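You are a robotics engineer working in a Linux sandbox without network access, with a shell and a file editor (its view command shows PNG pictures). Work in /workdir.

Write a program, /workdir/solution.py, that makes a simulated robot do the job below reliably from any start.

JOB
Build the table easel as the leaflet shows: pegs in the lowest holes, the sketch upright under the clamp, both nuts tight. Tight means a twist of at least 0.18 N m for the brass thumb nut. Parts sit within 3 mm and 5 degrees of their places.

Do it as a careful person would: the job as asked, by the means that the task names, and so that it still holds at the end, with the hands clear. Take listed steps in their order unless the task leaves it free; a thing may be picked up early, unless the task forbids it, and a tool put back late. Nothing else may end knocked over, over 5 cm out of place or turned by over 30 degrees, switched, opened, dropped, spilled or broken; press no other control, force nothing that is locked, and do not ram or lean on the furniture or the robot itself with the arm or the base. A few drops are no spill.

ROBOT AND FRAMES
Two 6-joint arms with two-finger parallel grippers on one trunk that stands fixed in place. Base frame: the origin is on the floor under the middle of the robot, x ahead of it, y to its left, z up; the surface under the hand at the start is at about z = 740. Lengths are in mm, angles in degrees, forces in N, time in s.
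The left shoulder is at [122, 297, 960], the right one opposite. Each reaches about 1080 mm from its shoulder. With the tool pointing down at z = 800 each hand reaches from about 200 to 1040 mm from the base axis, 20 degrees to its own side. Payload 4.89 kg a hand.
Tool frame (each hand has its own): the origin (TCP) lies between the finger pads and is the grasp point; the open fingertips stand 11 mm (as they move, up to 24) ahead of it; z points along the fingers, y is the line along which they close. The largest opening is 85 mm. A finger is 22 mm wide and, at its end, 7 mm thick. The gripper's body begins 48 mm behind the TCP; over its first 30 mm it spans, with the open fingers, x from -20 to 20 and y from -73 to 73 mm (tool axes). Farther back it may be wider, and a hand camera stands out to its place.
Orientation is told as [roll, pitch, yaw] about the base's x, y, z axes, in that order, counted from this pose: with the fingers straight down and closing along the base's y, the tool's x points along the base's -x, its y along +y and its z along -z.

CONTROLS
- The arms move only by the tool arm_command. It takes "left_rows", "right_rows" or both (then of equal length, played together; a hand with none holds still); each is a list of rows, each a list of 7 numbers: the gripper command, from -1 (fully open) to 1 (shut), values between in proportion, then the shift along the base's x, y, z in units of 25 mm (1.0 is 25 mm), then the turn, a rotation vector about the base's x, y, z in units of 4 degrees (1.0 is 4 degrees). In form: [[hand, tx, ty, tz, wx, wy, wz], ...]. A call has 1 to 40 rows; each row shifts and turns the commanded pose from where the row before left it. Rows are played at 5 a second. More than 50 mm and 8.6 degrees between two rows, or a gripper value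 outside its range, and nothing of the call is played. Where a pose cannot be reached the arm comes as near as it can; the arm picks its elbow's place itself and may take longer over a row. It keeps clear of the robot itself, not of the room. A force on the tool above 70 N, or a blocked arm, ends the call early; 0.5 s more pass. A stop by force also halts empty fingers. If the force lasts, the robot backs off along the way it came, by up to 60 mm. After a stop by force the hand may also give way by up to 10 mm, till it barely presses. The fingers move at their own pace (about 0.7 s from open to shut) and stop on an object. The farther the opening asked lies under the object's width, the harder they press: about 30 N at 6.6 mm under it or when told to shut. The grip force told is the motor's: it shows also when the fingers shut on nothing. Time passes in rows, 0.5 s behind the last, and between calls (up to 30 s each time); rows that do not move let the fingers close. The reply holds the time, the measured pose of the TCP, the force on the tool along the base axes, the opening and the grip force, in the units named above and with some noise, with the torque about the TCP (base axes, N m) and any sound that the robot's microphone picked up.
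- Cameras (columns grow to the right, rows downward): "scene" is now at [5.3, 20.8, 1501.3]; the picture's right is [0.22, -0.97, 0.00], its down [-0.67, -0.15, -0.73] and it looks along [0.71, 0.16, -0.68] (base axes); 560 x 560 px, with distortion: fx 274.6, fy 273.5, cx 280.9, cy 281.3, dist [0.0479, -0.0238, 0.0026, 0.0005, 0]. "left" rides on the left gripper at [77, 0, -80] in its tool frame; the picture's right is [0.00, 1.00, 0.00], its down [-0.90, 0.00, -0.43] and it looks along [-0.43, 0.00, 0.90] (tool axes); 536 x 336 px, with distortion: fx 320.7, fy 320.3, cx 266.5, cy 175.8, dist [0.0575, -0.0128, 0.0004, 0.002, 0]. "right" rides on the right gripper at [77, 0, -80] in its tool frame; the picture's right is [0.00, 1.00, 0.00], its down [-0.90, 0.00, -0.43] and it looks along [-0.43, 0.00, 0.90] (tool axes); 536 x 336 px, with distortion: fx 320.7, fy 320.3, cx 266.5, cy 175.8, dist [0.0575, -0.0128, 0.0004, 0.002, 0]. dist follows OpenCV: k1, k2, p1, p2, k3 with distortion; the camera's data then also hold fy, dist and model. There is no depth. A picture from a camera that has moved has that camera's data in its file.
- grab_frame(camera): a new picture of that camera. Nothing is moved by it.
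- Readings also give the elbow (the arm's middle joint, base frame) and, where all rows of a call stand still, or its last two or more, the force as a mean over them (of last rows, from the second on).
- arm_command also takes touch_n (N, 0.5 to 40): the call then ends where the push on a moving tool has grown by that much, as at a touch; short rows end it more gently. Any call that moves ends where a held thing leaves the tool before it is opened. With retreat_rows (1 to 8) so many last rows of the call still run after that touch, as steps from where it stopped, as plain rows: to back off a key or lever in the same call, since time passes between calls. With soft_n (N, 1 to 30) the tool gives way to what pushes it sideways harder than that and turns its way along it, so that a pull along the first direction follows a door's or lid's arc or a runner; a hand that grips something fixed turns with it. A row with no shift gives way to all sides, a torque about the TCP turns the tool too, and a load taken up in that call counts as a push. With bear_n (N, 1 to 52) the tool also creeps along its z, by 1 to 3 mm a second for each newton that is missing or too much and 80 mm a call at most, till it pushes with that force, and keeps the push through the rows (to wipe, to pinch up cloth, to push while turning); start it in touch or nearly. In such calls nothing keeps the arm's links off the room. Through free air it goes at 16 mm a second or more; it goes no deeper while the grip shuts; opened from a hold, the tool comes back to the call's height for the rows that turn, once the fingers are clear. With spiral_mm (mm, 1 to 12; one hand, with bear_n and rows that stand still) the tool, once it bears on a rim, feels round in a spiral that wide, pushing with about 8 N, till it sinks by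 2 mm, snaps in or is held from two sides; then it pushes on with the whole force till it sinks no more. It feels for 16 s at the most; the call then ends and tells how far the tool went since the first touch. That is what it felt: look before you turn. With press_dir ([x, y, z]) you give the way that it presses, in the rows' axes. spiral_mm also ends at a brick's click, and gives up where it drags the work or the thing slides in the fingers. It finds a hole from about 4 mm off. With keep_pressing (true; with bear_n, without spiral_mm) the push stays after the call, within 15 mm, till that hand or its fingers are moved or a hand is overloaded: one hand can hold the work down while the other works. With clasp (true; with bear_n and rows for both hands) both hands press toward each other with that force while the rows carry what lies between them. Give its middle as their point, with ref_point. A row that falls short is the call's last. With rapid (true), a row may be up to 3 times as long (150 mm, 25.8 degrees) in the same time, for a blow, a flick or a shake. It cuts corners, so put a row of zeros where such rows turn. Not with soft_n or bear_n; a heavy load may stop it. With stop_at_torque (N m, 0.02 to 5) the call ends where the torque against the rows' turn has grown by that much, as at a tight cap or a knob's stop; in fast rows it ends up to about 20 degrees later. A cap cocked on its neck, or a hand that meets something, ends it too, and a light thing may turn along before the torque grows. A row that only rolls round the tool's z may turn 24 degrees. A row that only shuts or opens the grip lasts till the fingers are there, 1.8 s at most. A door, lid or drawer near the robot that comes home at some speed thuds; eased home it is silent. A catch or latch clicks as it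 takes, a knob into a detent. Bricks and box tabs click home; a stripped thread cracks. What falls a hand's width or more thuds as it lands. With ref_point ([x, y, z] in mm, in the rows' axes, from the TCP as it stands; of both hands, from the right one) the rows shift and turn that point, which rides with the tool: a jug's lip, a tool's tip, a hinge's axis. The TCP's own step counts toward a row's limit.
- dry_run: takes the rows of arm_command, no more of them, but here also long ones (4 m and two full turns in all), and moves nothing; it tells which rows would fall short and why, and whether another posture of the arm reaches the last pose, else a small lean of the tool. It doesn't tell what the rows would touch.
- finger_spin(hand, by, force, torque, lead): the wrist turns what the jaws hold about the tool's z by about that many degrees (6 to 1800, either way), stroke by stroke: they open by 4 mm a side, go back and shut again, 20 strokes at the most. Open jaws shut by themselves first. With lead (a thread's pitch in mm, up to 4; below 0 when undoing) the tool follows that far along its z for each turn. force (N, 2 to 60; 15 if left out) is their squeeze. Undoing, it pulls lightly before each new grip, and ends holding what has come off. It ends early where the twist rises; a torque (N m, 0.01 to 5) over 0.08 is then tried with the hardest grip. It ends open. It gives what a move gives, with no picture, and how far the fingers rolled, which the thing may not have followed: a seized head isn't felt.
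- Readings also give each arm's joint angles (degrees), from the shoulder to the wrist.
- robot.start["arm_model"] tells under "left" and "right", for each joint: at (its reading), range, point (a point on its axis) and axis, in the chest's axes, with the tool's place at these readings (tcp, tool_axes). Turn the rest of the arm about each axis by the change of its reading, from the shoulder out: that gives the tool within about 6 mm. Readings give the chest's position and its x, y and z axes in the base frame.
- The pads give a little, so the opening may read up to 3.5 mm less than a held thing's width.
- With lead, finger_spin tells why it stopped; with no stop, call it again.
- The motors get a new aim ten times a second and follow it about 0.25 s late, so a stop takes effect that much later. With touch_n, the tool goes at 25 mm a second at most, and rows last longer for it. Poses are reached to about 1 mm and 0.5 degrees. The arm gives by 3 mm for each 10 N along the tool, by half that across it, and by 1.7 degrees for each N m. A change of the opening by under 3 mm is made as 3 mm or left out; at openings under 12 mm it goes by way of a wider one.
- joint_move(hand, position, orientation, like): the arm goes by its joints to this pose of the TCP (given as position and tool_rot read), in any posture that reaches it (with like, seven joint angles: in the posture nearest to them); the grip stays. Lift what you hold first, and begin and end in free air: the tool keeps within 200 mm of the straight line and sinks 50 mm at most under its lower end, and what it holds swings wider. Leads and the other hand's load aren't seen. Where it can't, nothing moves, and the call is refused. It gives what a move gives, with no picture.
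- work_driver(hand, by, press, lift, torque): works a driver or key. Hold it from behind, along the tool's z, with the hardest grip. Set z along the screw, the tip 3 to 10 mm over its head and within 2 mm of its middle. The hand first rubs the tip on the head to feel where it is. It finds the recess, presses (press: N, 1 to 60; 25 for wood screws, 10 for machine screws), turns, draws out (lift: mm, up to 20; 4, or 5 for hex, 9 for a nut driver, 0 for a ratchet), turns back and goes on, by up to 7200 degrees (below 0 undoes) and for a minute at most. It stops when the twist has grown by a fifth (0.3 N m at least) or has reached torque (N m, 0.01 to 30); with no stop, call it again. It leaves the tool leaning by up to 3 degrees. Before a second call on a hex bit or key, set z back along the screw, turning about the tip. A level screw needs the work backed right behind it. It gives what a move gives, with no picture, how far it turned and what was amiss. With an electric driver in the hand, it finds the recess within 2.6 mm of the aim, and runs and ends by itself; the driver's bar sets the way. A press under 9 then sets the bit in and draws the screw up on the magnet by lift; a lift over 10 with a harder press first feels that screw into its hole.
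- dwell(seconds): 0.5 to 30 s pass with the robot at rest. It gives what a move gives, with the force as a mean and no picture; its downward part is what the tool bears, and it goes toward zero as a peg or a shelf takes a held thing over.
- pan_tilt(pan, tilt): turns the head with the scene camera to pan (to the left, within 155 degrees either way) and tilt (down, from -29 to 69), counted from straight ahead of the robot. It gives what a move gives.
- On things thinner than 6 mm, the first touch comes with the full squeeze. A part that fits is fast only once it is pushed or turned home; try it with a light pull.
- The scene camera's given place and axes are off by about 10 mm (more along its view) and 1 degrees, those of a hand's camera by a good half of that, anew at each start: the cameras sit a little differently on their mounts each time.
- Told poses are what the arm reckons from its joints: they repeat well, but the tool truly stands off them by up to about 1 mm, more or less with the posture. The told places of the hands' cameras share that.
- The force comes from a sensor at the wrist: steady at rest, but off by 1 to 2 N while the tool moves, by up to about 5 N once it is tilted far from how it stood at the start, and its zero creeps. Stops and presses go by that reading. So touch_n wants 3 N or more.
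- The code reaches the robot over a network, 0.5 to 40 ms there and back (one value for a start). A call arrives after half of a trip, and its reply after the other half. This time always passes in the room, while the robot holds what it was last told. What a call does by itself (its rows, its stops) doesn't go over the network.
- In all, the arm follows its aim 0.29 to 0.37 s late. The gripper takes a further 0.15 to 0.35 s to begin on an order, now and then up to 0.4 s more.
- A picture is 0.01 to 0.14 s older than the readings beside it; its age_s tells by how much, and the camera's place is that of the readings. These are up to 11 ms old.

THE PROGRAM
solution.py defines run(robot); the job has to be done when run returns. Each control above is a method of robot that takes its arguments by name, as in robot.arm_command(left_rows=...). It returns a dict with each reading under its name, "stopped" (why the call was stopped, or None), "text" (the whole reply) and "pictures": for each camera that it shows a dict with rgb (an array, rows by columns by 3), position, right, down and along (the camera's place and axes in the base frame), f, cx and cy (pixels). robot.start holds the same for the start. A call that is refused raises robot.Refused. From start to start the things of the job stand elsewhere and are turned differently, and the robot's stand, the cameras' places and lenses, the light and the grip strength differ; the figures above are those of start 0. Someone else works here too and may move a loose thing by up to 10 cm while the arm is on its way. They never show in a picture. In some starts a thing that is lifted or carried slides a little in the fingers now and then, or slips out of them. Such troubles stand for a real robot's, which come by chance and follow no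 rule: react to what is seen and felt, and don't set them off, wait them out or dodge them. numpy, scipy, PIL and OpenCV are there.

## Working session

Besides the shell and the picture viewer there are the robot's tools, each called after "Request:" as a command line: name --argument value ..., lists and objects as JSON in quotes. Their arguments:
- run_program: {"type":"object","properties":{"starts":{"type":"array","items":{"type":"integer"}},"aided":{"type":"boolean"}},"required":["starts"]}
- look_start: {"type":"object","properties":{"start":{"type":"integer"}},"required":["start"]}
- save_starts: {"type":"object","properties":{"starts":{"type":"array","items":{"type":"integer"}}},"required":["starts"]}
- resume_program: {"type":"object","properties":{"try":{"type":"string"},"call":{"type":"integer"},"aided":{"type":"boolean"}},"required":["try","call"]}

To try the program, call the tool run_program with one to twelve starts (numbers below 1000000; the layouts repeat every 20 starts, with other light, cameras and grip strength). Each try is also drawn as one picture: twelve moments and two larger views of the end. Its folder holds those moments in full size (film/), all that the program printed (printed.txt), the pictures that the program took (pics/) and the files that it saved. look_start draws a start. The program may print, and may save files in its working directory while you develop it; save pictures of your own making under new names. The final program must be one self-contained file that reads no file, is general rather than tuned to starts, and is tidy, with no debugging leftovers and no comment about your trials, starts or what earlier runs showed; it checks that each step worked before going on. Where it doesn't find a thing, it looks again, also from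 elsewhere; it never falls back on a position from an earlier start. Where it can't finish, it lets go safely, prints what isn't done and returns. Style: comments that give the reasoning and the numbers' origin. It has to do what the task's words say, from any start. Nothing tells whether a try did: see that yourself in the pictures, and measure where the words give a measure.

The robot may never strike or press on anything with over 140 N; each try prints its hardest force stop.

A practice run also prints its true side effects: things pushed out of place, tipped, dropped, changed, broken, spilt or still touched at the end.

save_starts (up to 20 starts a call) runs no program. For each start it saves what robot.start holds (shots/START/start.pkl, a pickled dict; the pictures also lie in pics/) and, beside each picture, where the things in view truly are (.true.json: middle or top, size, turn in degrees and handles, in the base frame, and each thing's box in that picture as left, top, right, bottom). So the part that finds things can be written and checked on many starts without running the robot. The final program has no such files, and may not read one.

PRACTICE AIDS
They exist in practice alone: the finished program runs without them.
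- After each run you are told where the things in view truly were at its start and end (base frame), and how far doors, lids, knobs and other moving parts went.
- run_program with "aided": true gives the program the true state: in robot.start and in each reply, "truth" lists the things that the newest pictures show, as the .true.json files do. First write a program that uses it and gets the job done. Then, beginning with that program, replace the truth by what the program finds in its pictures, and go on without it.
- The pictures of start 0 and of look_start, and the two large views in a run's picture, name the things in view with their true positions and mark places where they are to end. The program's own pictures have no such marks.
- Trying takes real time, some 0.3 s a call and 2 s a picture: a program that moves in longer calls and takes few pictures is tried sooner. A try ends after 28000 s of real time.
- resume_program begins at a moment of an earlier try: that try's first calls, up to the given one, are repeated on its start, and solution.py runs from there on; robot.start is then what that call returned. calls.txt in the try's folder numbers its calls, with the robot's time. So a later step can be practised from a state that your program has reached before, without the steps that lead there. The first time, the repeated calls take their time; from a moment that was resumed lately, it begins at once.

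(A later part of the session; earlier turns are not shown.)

```bash
cd /workdir; cmp solution.py dev/final_088.py && echo same; wc -l solution.py; ls runs | tail -20; ls runs/088_start252 runs/088_start252/film; cat dev/mont.py; ls dev
```

```text
same
2410 solution.py
084_start245
084_start246
084_start247
085_start242
086_start244
087_start245
088_start248
088_start249
088_start250
088_start251
088_start252
088_start253
088_start254
088_start255
088_start256
088_start257
088_start258
088_start259
089_start258
090_start258
runs/088_start252:
calls.txt
film
film.png
pics
printed.txt
solution.py

runs/088_start252/film:
00_0s.png
01_35s.png
02_97s.png
03_125s.png
04_179s.png
05_252s.png
06_353s.png
07_492s.png
08_677s.png
09_820s.png
10_1036s.png
11_1191s.png
import sys,cv2,numpy as np
def mont(files,out,cols=3,scale=1.0,flip=True,crop=None,gain=1.0):
    ims=[]
    for f in files:
        im=cv2.imread(f) if isinstance(f,str) else f
        if flip: im=im[::-1,::-1]
        if crop: im=im[crop[1]:crop[3],crop[0]:crop[2]]
        im=cv2.resize(np.ascontiguousarray(im),None,fx=scale,fy=scale,interpolation=cv2.INTER_CUBIC if scale>=1 else cv2.INTER_AREA)
        im=np.clip(im*gain,0,255).astype(np.uint8)
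        if isinstance(f,str): cv2.putText(im,f.split('/')[-1][:-4],(4,14),0,.5,(0,255,255),1)
        ims.append(im)
    H=max(i.shape[0] for i in ims);W=max(i.shape[1] for i in ims)
    ims=[cv2.copyMakeBorder(i,0,H-i.shape[0],0,W-i.shape[1],0) for i in ims]
    while len(ims)%cols: ims.append(np.zeros_like(ims[0]))
    cv2.imwrite(out,np.vstack([np.hstack(ims[i:i+cols]) for i in range(0,len(ims),cols)]))
bak_054
bak_074
bak_084
bak_e48
build.py
e40.py
e41.py
e42.py
e43.py
e44.py
e45.py
e46.py
e47.py
e48.py
e49.py
e50.py
e51.py
e52.py
e53.py
e54.py
e55.py
ed.py
endcheck.py
final_048.py
final_054.py
final_074.py
final_084.py
final_088.py
fixL.pkl
geo.py
lay0.pkl
lay1.pkl
lay10.pkl
lay11.pkl
lay12.pkl
lay13.pkl
lay14.pkl
lay15.pkl
lay16.pkl
lay17.pkl
lay18.pkl
lay19.pkl
lay2.pkl
lay3.pkl
lay4.pkl
lay5.pkl
lay6.pkl
lay7.pkl
lay8.pkl
lay9.pkl
layouts.py
lg.sh
lib0.py
lp.py
m1.py
m2.py
m3.py
m4.py
m5.py
meas.py
mont.py
offline.py
p1_geometry.py
p2_shapes.py
p3_parts.py
p4_fit.py
p5_arm.py
p6_room.py
p7_sight.py
p8_hands.py
p9_job.py
probe_canvas.py
probe_hold.py
probe_release.py
probe_release2.py
probe_release3.py
probe_spin.py
probe_twist.py
sm.sh
t_133.py
t_133b.py
t_145.py
t_152.py
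t_166.py
t_176.py
t_227.py
t_227b.py
t_227c.py
t_229.py
t_229b.py
t_67.py
t_70.py
t_70b.py
t_71.py
t_72.py
t_72b.py
t_72c.py
t_75.py
t_89.py
t_89b.py
t_89c.py
t_90.py
t_bad.py
t_body.py
t_body2.py
t_br.py
t_brass.py
t_cal.py
t_cal2.py
t_cal3.py
t_can.py
t_cmp.py
t_col.py
t_cup.py
t_cup2.py
t_cup3.py
t_cv.py
t_cv2.py
t_dbg.py
t_find.py
t_hand.py
t_hunt.py
t_ik.py
t_inhand.py
t_inhand2.py
t_lab.py
t_lab2.py
t_lies.py
t_list.py
t_loc.py
t_looks.py
t_mc.py
t_mc2.py
t_mc3.py
t_mc4.py
t_mc5.py
t_nudge.py
t_pads.py
t_pads2.py
t_pads3.py
t_peg.py
t_plan.py
t_plan65.py
t_q.py
t_rail.py
t_rail2.py
t_reach.py
t_rebuild.py
t_slack.py
t_st.py
t_stud.py
t_stud2.py
t_studs.py
t_studs2.py
t_survey.py
t_turn.py
t_up69.py
vw.py
wash084.pkl
x1.py
x2.py
x3.py
x4.py
x5.py
x_common.py
x_dev.py
y1.py
y2.py
z_229.py
z_258.py
z_258b.py
z_absent.py
z_body.py
z_catch.py
z_cup.py
z_drop.py
z_force.py
z_jolt.py
z_skim.py
z_state.py
z_state2.py
z_torque.py
z_turn.py
z_two.py
z_two2.py
z_wash.py
```

```bash
cd /workdir; python3 -c "
import cv2,glob
for f in sorted(glob.glob('runs/088_start*/film.png'))[:1]:
    print(f,cv2.imread(f).shape)
print(cv2.imread(glob.glob('runs/088_start252/film/11*')[0]).shape)
"; cat runs/088_start252/printed.txt; cat runs/088_start258/printed.txt; cat dev/z_258b.py; ls runs/088_start252/pics | tail -8
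```

```text
runs/088_start248/film.png (1000, 1280, 3)
(400, 640, 3)
While fitting the washer: the washer is not seen in its place.
The easel is built.
While fitting the washer: the washer has slipped out of the fingers.
While fitting the washer: the fingers did not close on the washer.
While fitting the washer: the fingers did not close on the washer.
While fitting the washer: the fingers did not close on the washer.
While fitting the washer: the fingers did not close on the washer.
While fitting the washer: the fingers did not close on the washer.
Not done: fitting the washer; fitting the nut; fitting the nut; fitting the cup; checking the canvas.
def run(robot):
    job=Job(robot); DEV['W']=job; a=job.arms[1]; a.opening=30; DEV['shots']=False
    def truth(): return next((np.array(t['centre']) for t in robot.grab_frame(camera=a.side).get('truth',[]) if 'washer' in t['name'] and t['centre'][2]<900),None)
    grip=[g for g in grips('washer') if g.skims][0]
    yaw=heading((a.pose@inv(grip.tool))[:3,0]); a.line(moved(a.aim,(0,0,25)),5); home=np.array([684,-156,760.])
    for lean,off,ask in VAR:
        c=truth()
        if c is None or c[2]>762: log('lost',c); return
        g=Grip(shift(-(11*np.cos(np.radians(lean))+off),0,1.3),21,lean,0,0,True)
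        T=shift(c[0],c[1],760)@rz(yaw)@g.tool
        a.line(moved(T,(0,0,20)),10); a.settle(moved(T,(0,0,1))); a.line(moved(a.aim,(0,0,-6)),.5,touch_n=3); z=a.pose[2,3]-T[2,3]
        a.jaws(ask); w=a.width,a.squeeze
        a.line(moved(a.aim,(0,0,25)),12); a.play([moved(a.aim,(0,15*(k%4>1),0)) for k in range(9)]); c2=truth()
        ok=c2 is not None and c2[2]>770
        log('VAR',lean,off,ask,'dir',(rz(yaw)[:3,0]@T[:3,2]).round(2),'touch',z,'shut',*w,'later',a.width,a.squeeze,'OK' if ok else 'MISS',None if c2 is None else apply(inv(a.pose@inv(g.tool)),c2))
        if ok: a.line(moved(shift(*home)@rz(yaw)@g.tool,(0,0,20)),10); a.line(moved(a.aim,(0,0,-20)),5)
        a.jaws(30); a.line(moved(T,(0,0,25)),10)
VAR=[(l,o,18) for o in (2,1,3,4,0,-1,-2) for l in (58,45)]
595_left.json
595_left.png
597_left.json
597_left.png
599_left.json
599_left.png
601_left.json
601_left.png
```

View /workdir/runs/088_start252/film.png

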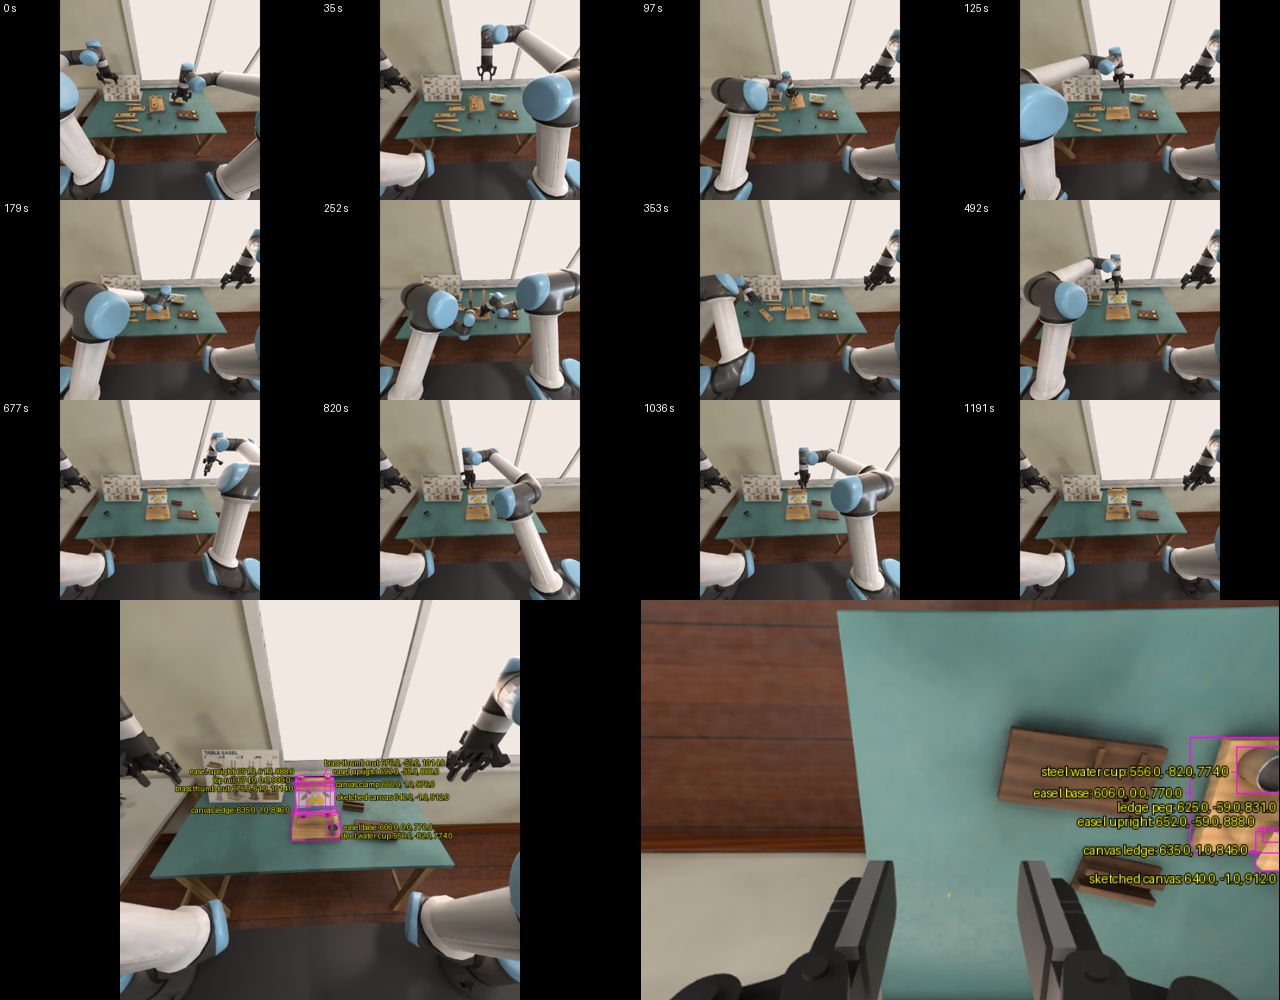

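```bash
cd /workdir; python3 - <<'E'
import cv2,glob,numpy as np,sys
sys.path.insert(0,'dev')
from mont import mont
ims=[]
for d in sorted(glob.glob('runs/088_start*')):
    f=sorted(glob.glob(d+'/pics/*.png'))[-1]
    im=np.ascontiguousarray(cv2.imread(f)[::-1,::-1])
    cv2.putText(im,d[-3:],(4,24),0,.8,(0,255,255),2)
    ims.append(im)
mont(ims,'/tmp/end088.png',cols=3,flip=False,scale=0.95)
E
cat dev/endcheck.py | head -40; cat runs/090_start258/printed.txt
```

```text
# true end poses (typed from the run's reply) in the base's frame
import sys,numpy as np
def rel(s,rows):
    (bx,by,yaw)=rows['base']; a=np.radians(yaw); ex=np.array([np.cos(a),np.sin(a)]); ey=np.array([-np.sin(a),np.cos(a)])
    out=[]
    for k,v in rows.items():
        if k=='base': continue
        d=np.array(v[:2])-[bx,by]; out.append('%s(%.1f,%.1f)'%(k,d@ex,d@ey))
    print(s,' '.join(out))
D={200:((659,113,-103),(688,106),(694,106),(714,101),(727,97),(592,44)),
201:((671,-2,-92),(700,-4),(705,-4),(725,-5),(740,-6),(617,-82)),
202:((616,-50,-90),(645,-50),(650,-49),(671,-50),(686,-51),(565,-132)),
203:((596,1,-90),(626,0),(631,1),(652,1),(666,1),(546,-82)),
204:((665,100,-90),(694,100),(700,100),(720,100),(734,99),(615,17)),
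205:((586,129,-81),(615,134),(621,135),(641,138),(655,141),(550,40)),
206:((617,1,-90),(646,1),(652,-1),(672,1),(686,1),(568,-82)),
207:((605,-50,-90),(634,-50),(639,-49),(659,-50),(673,-50),(556,-132)),
208:((635,-51,-90),(664,-51),(669,-50),(689,-51),(703,-52),(586,-134)),
209:((617,121,-70.4),(644,131),(650,131),(669,139),(682,144),(597,27)),
210:((596,81,-90),(625,80),(631,82),(651,81),(665,81),(546,-1)),
211:((564,111,-90),(594,111),(599,111),(620,111),(634,111),(514,29))}
for s,v in D.items(): rel(s,dict(zip(('base','ledge','canvas','clamp','rail','cup'),v)))
```

View /tmp/end088.png

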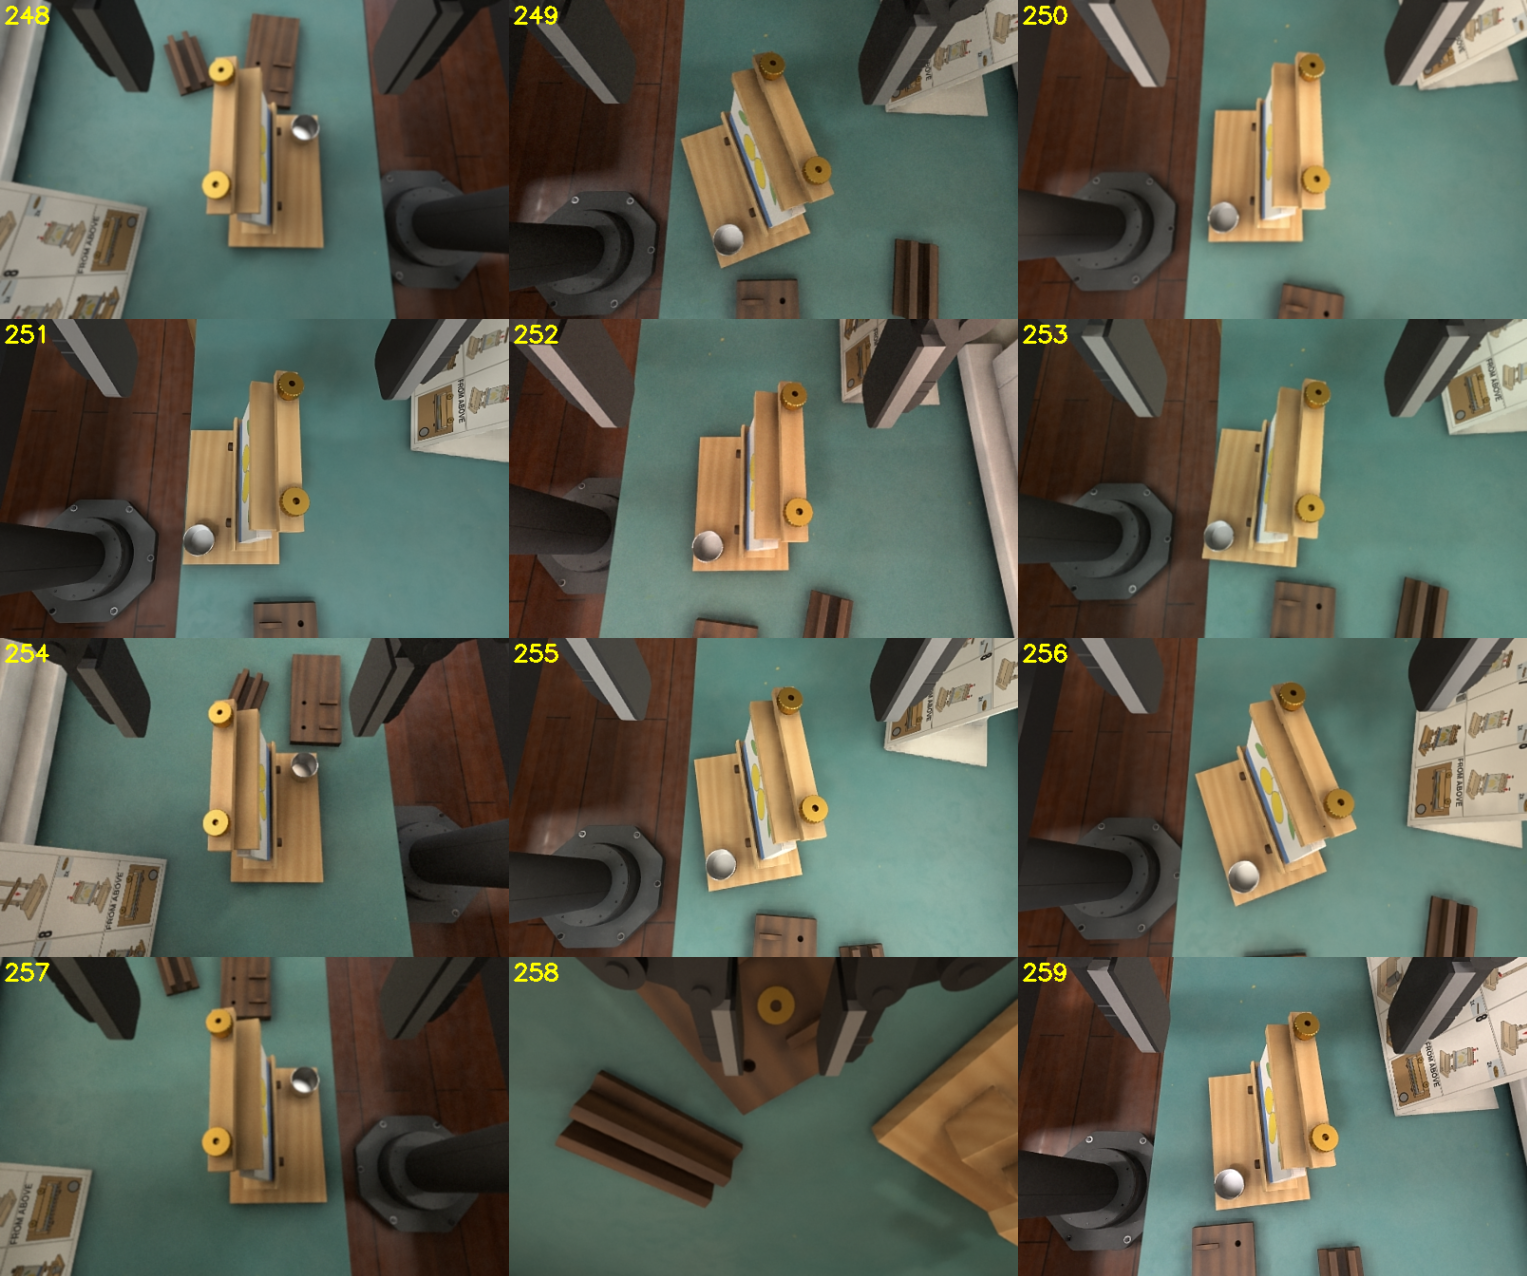

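```bash
cd /workdir; ls runs/090_start258 runs/089_start258; cat runs/090_start258/log.txt 2>/dev/null | head -40; cat dev/p8_hands.py
```

```text
runs/089_start258:
calls.txt
film
film.png
log.txt
pics
printed.txt
solution.py
v001.pkl
v002.pkl

runs/090_start258:
calls.txt
film
film.png
log.txt
pics
printed.txt
solution.py
 761.5    # right ['stopped in row 11 (right hand): TOUCH'] [-0.4 -2.9 -2.9] 29.70
 766.7 VAR 58 2 18 dir -0.85 touch -2.26 shut 18.80 2.10 later 17.50 0.10 MISS [  3.06  -0.33 -21.54]
 776.9    # right ['stopped in row 8 (right hand): TOUCH'] [-0.3 -2.5 -1.8] 29.70
 782.0 VAR 45 2 18 dir -0.71 touch -2.44 shut 18.80 1.60 later 17.50 0.00 MISS [  1.23  -0.52 -21.07]
 792.5    # right ['stopped in row 9 (right hand): TOUCH'] [ 0.3 -2.8 -2.8] 29.70
 799.4    # right ['stopped in row 3 (right hand): the held thing left the tool'] [ 0.76 -2.07  0.05] 20.50
 801.8 VAR 58 1 18 dir -0.85 touch -2.06 shut 20.50 3.70 later 17.50 0.00 MISS [  3.07   0.32 -18.08]
 812.6    # right ['stopped in row 10 (right hand): TOUCH'] [-0.4 -2.1 -2.4] 29.70
 817.8 VAR 45 1 18 dir -0.71 touch -2.24 shut 18.50 1.40 later 17.50 0.00 MISS [  3.21   0.42 -21.46]
 828.1    # right ['stopped in row 9 (right hand): TOUCH'] [-0.2 -2.7 -2.1] 29.70
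 833.3 VAR 58 3 18 dir -0.85 touch -2.06 shut 18.50 1.10 later 17.50 0.10 MISS [  0.91   0.06 -21.9 ]
 843.8    # right ['stopped in row 10 (right hand): TOUCH'] [-0.4 -1.4 -2.5] 29.70
 849.0 VAR 45 3 18 dir -0.71 touch -2.44 shut 18.80 2.20 later 17.50 0.00 MISS [  1.83  -0.62 -21.5 ]
 859.5    # right ['stopped in row 9 (right hand): TOUCH'] [-0.3 -2.7 -2.1] 29.70
 864.7 VAR 58 4 18 dir -0.85 touch -1.46 shut 18.20 0.00 later 17.50 0.00 MISS [  0.34  -0.12 -22.42]
 874.8    # right ['stopped in row 8 (right hand): TOUCH'] [ 0.1 -1.7 -1.6] 29.70
 880.0 VAR 45 4 18 dir -0.71 touch -2.44 shut 18.50 0.90 later 17.50 0.00 MISS [  0.79  -0.69 -21.38]
 889.3    # right ['stopped in row 4 (right hand): TOUCH'] [-1.1 -2.7  8.4] 30.00
 894.5 VAR 58 0 18 dir -0.85 touch 1.94 shut 17.50 0.00 later 17.50 0.10 MISS [ -0.38   0.36 -24.84]
 904.9    # right ['stopped in row 9 (right hand): TOUCH'] [-0.1 -2.3 -2. ] 29.70
 910.0 VAR 45 0 18 dir -0.71 touch -1.04 shut 18.20 0.50 later 17.50 0.20 MISS [ -0.08  -0.07 -23.4 ]
 919.3    # right ['stopped in row 4 (right hand): TOUCH'] [2.3 0.6 5.4] 29.70
 924.5 VAR 58 -1 18 dir -0.85 touch 1.54 shut 17.50 0.00 later 17.50 0.00 MISS [ -0.84   0.   -24.85]
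 934.5    # right ['stopped in row 7 (right hand): TOUCH'] [-0.3 -1.6 -2.3] 29.70
 939.6 VAR 45 -1 18 dir -0.71 touch -0.54 shut 18.20 0.30 later 17.50 0.00 MISS [ -0.19   0.11 -23.94]
 948.6    # right ['stopped in row 2 (right hand): TOUCH'] [ 2.4 -1.5  7.6] 30.00
 953.8 VAR 58 -2 18 dir -0.85 touch 2.14 shut 18.20 0.20 later 18.20 0.10 MISS [  0.41   0.4  -25.13]
 963.3    # right ['stopped in row 5 (right hand): TOUCH'] [ 0.  -1.9 -1.7] 30.00
 968.5 VAR 45 -2 18 dir -0.71 touch -0.04 shut 17.50 0.00 later 17.50 0.00 MISS [ -0.37   1.59 -23.55]


# ---------------------------------------------------------------------------
# Taking things and setting them down.
# ---------------------------------------------------------------------------
HOVER = 55.0        # the hand stops this high over a grip, where its camera sees the thing
ENOUGH, AMPLE = 4.0, 14.0       # clearances: the least that is taken, and the most that counts
LAST_RESORT = 20.0  # grips of this cost are less firm, and are only offered after a mishap


class Grip:
    """The tool's pose in a thing's frame.

    The fingers come down the floor's z and close along its y; their lowest corner ends at
    its origin. lean tips the hand about the closing line, above 0 with the camera up. cant
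    tips it sideways, which gains 4 mm of reach a degree, but may leave the thing askew
    between the pads. cost says how much less the grip is liked, in mm of clearance.
    A grip that skims goes on down until the fingers touch what the thing lies on.
    """

    def __init__(self, floor, width, lean, cant, cost, skims=False):
        lean_lift, cant_lift = np.abs(np.sin(np.radians([lean, cant]))) * [11, width / 2 + 12]
        tips = floor @ shift(0, 0, lean_lift + cant_lift)
        hand = DOWN @ ry(lean) @ shift(0, 0, -tip_reach(width))
        self.tool, self.entry = tips @ hand, tips @ rx(cant) @ hand
        self.width, self.cost, self.skims = width, cost, skims
        self.builds = cost < 10 and not cant    # the others only serve to lay a thing elsewhere


def all_round(step):
    return [rz(a) for a in range(0, 360, step)]


@functools.lru_cache(maxsize=None)
def grips(kind):
    """The fingertips stay 1.5 mm over what a thing lies on."""
    def plain(floor, width, cost=0, cants=(0, -8, 8), leans=(0, -18, 18, -35, 35)):
        return [(floor @ way, width, lean, cant, cost + abs(lean) / 8 + abs(cant) / 2)
                for way in all_round(180) for lean in leans for cant in cants]

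    def along_post(z, half):
        return shift(0, half - 1.5, z) @ rx(90) @ rz(90)

    def aslant(z, width, angle, aside, depth):
        """At an angle to a round thing's axis, so that it can be given a quarter turn."""
        return [(shift(0, 0, z) @ ry(side * angle) @ shift(side * aside, 0, -depth), width, 0, 0, 10)
                for side in (-1, 1)]

    def last_resorts(floor, length, width):
        """For a board that has fallen against something: by its middle or an end, and also 4 mm
        less deep, as one finger would meet the table if the board leans."""
        spots = [(0, lean) for lean in (0, -25, 25)]
        spots += itertools.product((14 - length / 2, length / 2 - 14), (0, -25, 25, -45, 45))
        return [(floor @ way @ shift(x, 0, lift), width, lean, 0, LAST_RESORT + lift + abs(x) / 25)
                for way in all_round(180) for x, lean in spots for lift in (0, 4)]

    def by_end(length, y, z, roll, width):
        """At 45 degrees on the end of a board that lies rolled so, to stand it on the other."""
        floor = shift(0, y, z) @ rx(-roll)
        return [(floor @ shift(side * (length / 2 - 14)) @ rz(90 - 90 * side * np.sign(lean)), width, lean, 0, 10)
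                for side in (-1, 1) for lean in (-45, 45)] + last_resorts(floor, length, width)

    table = {
        "base": plain(SOCKETS @ shift(0, 0, -29), 38, cants=[0]),
        # The hand leans towards the stud, so that it is above the foot when the upright
        # stands, and the camera sees the foot. The less it leans, the lower it must hold.
        "upright": [(rz(a) @ along_post(z, half), width, lean, 0, cost)
                    for a, half, width in ((0, 8, 22), (90, 11, 16))
                    for z, lean, cost in ((96, 52, 0), (82, 40, 1), (70, 28, 3))]
        + [grip for floor, width in ((along_post(120, 8), 22), (rz(90) @ along_post(120, 11), 16))
           for grip in plain(floor, width, 10) + last_resorts(floor, 225, width)],
        # Leaning, the hand is above the peg's axis at the hole, with the camera looking down on it.
        "peg": [(shift(6, 0, 23), 13.8, -22, 0, 0), (shift(5, 0, 22), 13.8, -40, 0, 3),
                (shift(0, 0, 24), 13.8, 0, 0, 10), (shift(-5, 0, 22), 13.8, 40, 0, 10)]
        # One that lies is taken by its head, or beside a wall by its two ends.
        + [(shift(5.6, 0, 29) @ ry(-90), 13.8, 50, 0, 4)] + plain(shift(5.4, 0, 32) @ ry(-90), 13.8, 10, [0])
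        + [(shift(5.4, y, 24) @ ry(-90) @ rz(a), 47.7, lean, 0, 14)
           for y, lean in ((-6, 0), (6, 0), (0, -25), (0, 25)) for a in (-90, 90)],
        # The hand cannot pass between the uprights, so it holds the ledge outside them.
        "ledge": [(shift(86 * side, -9, 1.5) @ rz(90 - 90 * side * np.sign(lean)), 50, lean, 0, cost)
                  for side in (-1, 1) for lean, cost in ((48, 0), (58, 2), (-38, 4))] + plain(shift(0, -9, 1.5), 50, 10)
        + by_end(200, -9, 13, 180, 50) + by_end(200, -6, 6, 90, 12) + by_end(200, -12, 8.7, -90, 17.4)
        + last_resorts(shift(0, -9, 1.5), 200, 50),
        "canvas": plain(shift(0, 0, CANVAS[2] - 35), CANVAS[1], cants=[0]),
        "clamp": plain(shift(0, -9, -3.5), 50) + by_end(164, -9, -3.5, 0, 50)
        + by_end(164, -9, 10.5, 180, 50) + by_end(164, -6, 3.3, 90, 17.4) + by_end(164, -12, 3.3, -90, 17.4),
        "rail": plain(shift(0, 0, 1.5), 24) + by_end(170, 0, 1.5, 0, 24) + by_end(170, -9, 6, 90, 12),
        # The fingers pass the washer on both sides of its ridge. Leaning, the pads take it
        # near their lower corners. On a flat top only the very corners get down to it.
        "washer": [(shift(0, 0, -3), 21, 0, 0, 0), (shift(-5, 0, -4), 21, 22, 0, 2), (shift(5, 0, -4), 21, -22, 0, 3),
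                   (shift(-5.8, 0, 1.3), 21, 58, 0, 9, True)],
        # A nut that has rolled up to a wall is taken by its faces. If it lies flat there, it is
        # only 4 mm wider than the fingers, which must then be nearly parallel to the wall.
        "nut": [(shift(0, 0, 2), 26.5, 0, 0, 0), (shift(0, 0, 2), 26.5, 25, 0, 10)]
        + aslant(9.75, 26.5, 45, 0, 4) + aslant(9.75, 26.5, 135, 8, 2.5)
        + plain(shift(8, 0, 9.75) @ ry(-90), 26.5, 10, [0], (0, -20, 20))
        + [(shift(10, 0, 7.5) @ ry(-90) @ rz(a), 15, lean, 0, 14) for a in (-90, 90) for lean in (0, -15, 15)]
        + [(floor @ rz(a), 26.5, lean, 0, LAST_RESORT + abs(lean) / 8) for a in range(0, 30, 5)
           for floor in (shift(0, 0, 2), shift(0, 0, 13) @ FLIP) for lean in (0, -20, 20)],
        "cup": [(shift(0, 0, 16), 47, lean, 0, abs(lean) / 3) for lean in (0, -15, 15)]
        + [grip for angle in (45, 68, 90, 112, 135) for grip in aslant(28, 47, angle, 0, 10)],
    }
    return [Grip(way @ floor, *rest) for floor, *rest in table[kind] for way in likenesses(kind)]


def likenesses(kind):
    """The turns after which a thing is as before."""
    return all_round(15 if kind == "washer" else 30 if kind in ROUND else 180 if kind in ("upright", "rail") else 360)


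def level(thing):
    """The thing's pose, turned level on the side that is lowest now."""
    ups = [(rest @ way)[2, :3] for rest in LOOKS[thing.kind][2] for way in likenesses(thing.kind)]
    return turn(swing(thing.pose[:3, :3] @ max(ups, key=lambda up: up @ thing.pose[2, :3]), Z)) @ thing.pose


def leaning(thing):
    """For a thing that leans on another, the ways to set it down: level, or else as it is."""
    return [level(thing), thing.pose] if gap(level(thing), thing.pose)[1] > 10 else []


def quarter_turns(kind, pose):
    """The rests that bring an overturned part nearer to upright. A round one goes by way
    of its side, and a board by way of an end, as a finger would otherwise get under it."""
    if kind not in ("nut", "cup", "ledge", "clamp", "rail") or pose[2, 2] > 0.7:
        return []
    if pose[2, 2] < -0.5 or (kind not in ROUND and abs(pose[2, 0]) < 0.7):
        return [ry(90) @ way for way in (likenesses(kind) if kind in ROUND else all_round(180))]
    return [shift()]


Hold = collections.namedtuple("Hold", "merit arm grip opening place source", defaults=[None] * 3)


class Hands(Room):
    def __init__(self, robot):
        super().__init__(robot)
        self.latest = None      # the kind of thing that a hand last went for
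        self.doubted = set()    # kinds that a hand has had trouble with: they may lie any way
        self.tried = []         # the tool's poses in all grips so far; one that comes up again has failed
        self.barred = []        # patches of the table where something unseen was in a load's way

    def park(self, arm):
        if gap(arm.aim, arm.rest)[0] > 20:
            self.travel(arm, arm.rest)

    def loose(self, kind=None):
        return [t for t in self.things if t.place is None and t.kind in ([kind] if kind else MOVABLE)]

    def holds(self, thing, pose, among=None, but=(), setting=False):
        """The ways to take a thing that rests at the pose, or for setting it down there, best
        first; among: only these ways. Wide fingers forgive more, narrow ones fit in gaps."""
        found, there = [], Thing(thing.kind, pose)
        if not setting and any(lies_on(t, there) for t in self.loose() if t is not thing and t not in but):
            return []
        # Fingers that are still round a thing after setting it down would take it along.
        least = there.outline()[:, 2].max() + 28 - HOVER if setting else 0
        offered = [g for g in grips(thing.kind) if g.cost < LAST_RESORT or thing.kind in self.doubted]
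        for arm in self.arms:
            obstacles = self.obstacles(arm, [thing, *but], [self.other(arm).rest])
            choice = [Hold(-g.cost, arm, g) for g in offered] if among is None else among
            for hold in (h for h in choice if h.arm is arm):
                poses = [moved(pose @ (hold.grip.tool if setting else hold.grip.entry), (0, 0, dz))
                         for dz in (0, 25, HOVER)]
                if poses[0][2, 2] > -0.4 or poses[0][2, 3] < least:
                    continue
                failures = sum(sum(gap(poses[0], T)) < 15 for T in self.tried if not setting)
                if failures > 1 or self.room_along(arm, poses[:1], obstacles, hold.grip.width, close=True) < ENOUGH:
                    continue
                options = []
                for spare, cost in [(9, 0)] if hold.grip.skims else [(22, 0), (14, 2), (9, 5)]:
                    width = hold.grip.width + spare
                    room = self.room_along(arm, poses, obstacles, width, close=True, enough=ENOUGH)
                    if room >= ENOUGH:
                        options.append((min(room, AMPLE) - cost + self.ease(arm, poses[2]), width))
                    if room == -np.inf or room >= AMPLE:
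                        break
                if options:
                    merit, width = max(options)
                    merit += hold.merit - AMPLE - 4 * failures
                    found.append(hold._replace(merit=merit, opening=min(width, hold.opening or 85)))
        return sorted(found, key=lambda hold: -hold.merit)

    @staticmethod
    def ease(arm, T):
        """0 for a pose well inside the joints' ranges and on the arm's own side, else less."""
        return min(arm.slack(arm.posture(T)[0]) - 30, 0) / 6 + min(arm.sign * T[1, 3], 0) / 100

    def free_spots(self, thing, keep_off=(), rests=None):
        """Poses in which the thing could be set down, as it lies or in the given rests, with
        25 mm of bare table round it; those in easy reach and near to it come first."""
        here = thing.middle()
        rests = [figure(thing.kind, rest)[0] for rest in rests or [level(thing)]]
        taken = [t.footprint() for t in self.things if t is not thing] + list(keep_off) + self.barred
        grid = sorted(itertools.product(range(420, 860, 30), range(-540, 570, 30)),
                      key=lambda p: abs(p[0] - 600) + 0.3 * abs(abs(p[1]) - 250) + 0.3 * np.hypot(*(p - here[:2])))
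        border = 90 if thing.kind in ROUND and abs(rests[0][2, 2]) < 0.5 else 10    # on its side, it may roll
        offered = collections.defaultdict(list)     # a spot next to one that was no use is no use either
        for (x, y), yaw in itertools.product(grid, (0, 180, 90, -90, 45, -45, 135, -135)):
            if all(np.hypot(x - u, y - v) > 80 for u, v in offered[yaw]):
                spots = [shift(x, y, self.table) @ rz(yaw) @ rest for rest in rests]
                patch = Thing(thing.kind, spots[0]).footprint(25)
                if inset(self.top, cv2.boxPoints(patch)).min() > border and not any(overlap(patch, t) for t in taken):
                    offered[yaw].append((x, y))
                    yield from spots

    def shift_to(self, thing, spots, wanted=None):
        """Move a thing to the first of the spots that a hand can take it to, and where
        wanted(pose) holds. A round one that is turned over may drop its last 4 mm."""
        first = self.holds(thing, thing.pose)
        for spot in itertools.islice(spots if first else (), 400):
            drop = 4 * (thing.kind in ROUND and spot[2, :3] @ thing.pose[2, :3] < 0.7)
            holds = self.holds(thing, moved(spot, (0, 0, drop)), first, setting=True)
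            if holds and (wanted is None or wanted(spot)):
                self.take(thing, holds[0])
                if not self.set_down(holds[0].arm, spot):
                    raise Trouble("the %s met something on the way down" % thing.kind)
                return True
        return False

    def sight(self, arm, thing):
        """Find a resting thing exactly in a new picture. A search far round its outline finds
        one that has shifted, but may catch on what the cup mirrors; so a near one is made too."""
        view = arm.look()
        move, edges = max((fit([view], [thing], shift(*thing.middle()), CLOSE_UP, self.solids([thing]), reaches)
                           for reaches in ((14, 8, 4, 2.5), (4, 2.5))), key=lambda found: found[1])
        log("sight", thing.kind, untwist(inv(shift(*thing.middle())) @ move @ shift(*thing.middle())), edges)  #DEV
        shot("sight_" + thing.kind, view, [Thing(thing.kind, move @ thing.pose)], self.solids([thing]))  #DEV
        if edges < 0.5:
            raise Trouble("the %s is not where it was" % thing.kind)
        thing.pose = move @ thing.pose

    def take(self, thing, hold):
        arm, grip, self.latest = hold.arm, hold.grip, thing.kind
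        log("take", thing.kind, arm.side, "merit %.1f cost %.1f opening %d" % (hold.merit, grip.cost, hold.opening))  #DEV
        self.tried.append(thing.pose @ grip.entry)
        self.park(self.other(arm))
        arm.opening = hold.opening
        self.travel(arm, moved(thing.pose @ grip.entry, (0, 0, HOVER)))
        self.sight(arm, thing)
        target = thing.pose @ grip.entry
        arm.way_out = moved(target, (0, 0, HOVER))
        arm.play(between(arm.aim, moved(target, (0, 0, HOVER - 5))) + between(arm.way_out, target, 5)[1:], touch_n=5)
        if grip.skims and not arm.reply["stopped"]:
            arm.line(moved(target, (0, 0, -5)), 0.5, touch_n=3)
        log("  down", untwist(inv(target) @ arm.pose), arm.force, arm.reply["stopped"], extra(arm))  #DEV
        off = untwist(inv(target) @ arm.pose)
        if np.linalg.norm(off[:3]) > 3.5 + 3 * grip.skims:
            raise Trouble("the fingers met something on the way down to the " + thing.kind)
        # The full squeeze would shoot a washer out from between the pads' corners.
        arm.jaws(grip.width - 3 if grip.skims else 0)
        log("  shut", untwist(inv(target) @ arm.pose), arm.width, arm.squeeze, arm.force)  #DEV
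        if not -3.5 < arm.width - grip.width < (0.8 if grip.builds else 2.5) or arm.squeeze < 8:
            arm.jaws(hold.opening)
            raise Trouble("the fingers did not close on the " + thing.kind)
        # The pads centre and square the thing; only a miss in their own plane remains.
        arm.gripped = thing.held = inv(grip.tool @ twist(off * [1, 0, 1, 0, 1, 0]))
        arm.load, arm.hold = thing, hold._replace(source=thing.pose)
        if arm.line(arm.way_out, 12):
            raise Trouble("the %s did not come up" % thing.kind)
        arm.way_out = None

    def in_hand(self, arm, view):
        """Measure how the load lies between the pads, and return the share of its edges met.
        The camera sees the pads' plane edge-on, so it tells the load's tilt to 2 degrees only
        and its depth to 1.5 mm. The grip tells more, as the load rested level at a known
        height, unless the picture shows that it has slid."""
        thing = arm.load
        if arm.width < arm.hold.grip.width - 3.5 or arm.squeeze < 3:
            arm.lost = True
            raise Trouble("the %s has slipped out of the fingers" % thing.kind)
        screens = self.solids([thing])
        up = (arm.gripped @ inv(arm.hold.source))[:3, 2]
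        pads = arm.pose @ shift(0, 0, 12) @ ry(np.degrees(np.arctan2(up[0], up[2])))
        gripped = arm.pose @ arm.gripped

        def trial(sigma, x=0, z=0, tilt=0):
            pose = pads @ shift(x, 0, z) @ ry(tilt) @ inv(pads) @ gripped
            move, edges = fit([view], [Thing(thing.kind, pose)], pads, sigma, screens, (12, 6, 3, 2.5))
            return edges, move @ pose

        def likelihood(found):
            """A long slide or a tilt needs more proof than a short one, and one against gravity most."""
            move = found[1] @ inv(gripped)
            slide = apply(move, pads[:3, 3]) - pads[:3, 3]
            return found[0] - 0.005 * np.linalg.norm(slide) - 0.01 * gap(shift(), move)[1] \
                - 0.02 * max(min(slide[2], slide @ pads[:3, 2]), 0)

        edges, pose = trial((1.5, 0.3, 0.25, 0.1, 0.08, 0.2))
        log("  in hand", untwist(inv(pads) @ pose @ inv(gripped) @ pads), edges)  #DEV
        if edges < 0.8:
            starts = [(x, 0) for x in (-12, -6, 6, 12)] + [(0, z) for z in (-18, -12, -6, 0, 6)]
            found = [trial((3, 0.3, 3, 0.2, 0.1, 0.2), *start) for start in starts]
            # A peg and an upright point away from the camera, and the canvas shows one edge only.
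            if thing.kind not in ("peg", "upright", "canvas"):
                found += [trial((3, 0.3, 3, 0.2, 3.7, 0.2), 0, z, tilt) for z in (-12, -6, 0) for tilt in (-8, 0, 8)]
            slid = max(found, key=likelihood)
            log("  loose", untwist(inv(pads) @ slid[1] @ inv(gripped) @ pads)[[0, 2, 4]], slid[0], likelihood(slid))  #DEV
            if likelihood(slid) > max(edges + 0.12, 0.42):
                log("  SLID")  #DEV
                edges, pose = slid
                arm.gripped = inv(arm.pose) @ pose
        thing.held = inv(arm.pose) @ pose
        return edges

    def let_go(self, arm, way_out, spare=12):
        arm.jaws(arm.hold.grip.width + spare)
        self.solids()
        arm.load.held = None
        arm.load, arm.way_out = None, way_out
        arm.back_out()

    def set_down(self, arm, spot, doubt=False):
        """Lower the load until it touches; returns False, with the load still held, if that
        is too high. Where it is in doubt or not seen, it may hang up to 25 mm lower."""
        thing = arm.load
        self.travel(arm, moved(spot @ inv(thing.held), (0, 0, HOVER - 15)))
        early = 25 if self.in_hand(arm, arm.look()) < 0.3 or doubt else 6
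        heights = [*range(32, early, -4), *range(early, -7, -1)]
        target = spot @ inv(thing.held)
        arm.way_out = moved(target, (0, 0, HOVER))
        arm.play(between(arm.aim, moved(target, (0, 0, 36)), 8) + [moved(target, (0, 0, dz)) for dz in heights],
                 touch_n=4)
        log("  set down", arm.pose[:3, 3] - target[:3, 3], arm.force, arm.reply["stopped"])  #DEV
        if arm.pose[2, 3] > target[2, 3] + early:
            self.barred.append(Thing(thing.kind, spot).footprint(20))
            arm.back_out()
            return False
        self.let_go(arm, arm.way_out)
        thing.pose = spot
        return True


def overlap(a, b):
    return cv2.rotatedRectangleIntersection(a, b)[0] > 0


def lies_on(upper, lower):
    """Whether a part has fallen onto another. The thinnest boards' middles are then 12 mm apart."""
    return upper.kind in LIGHT and upper.middle()[2] > lower.middle()[2] + 6 \
        and overlap(upper.footprint(-3), lower.footprint())
```

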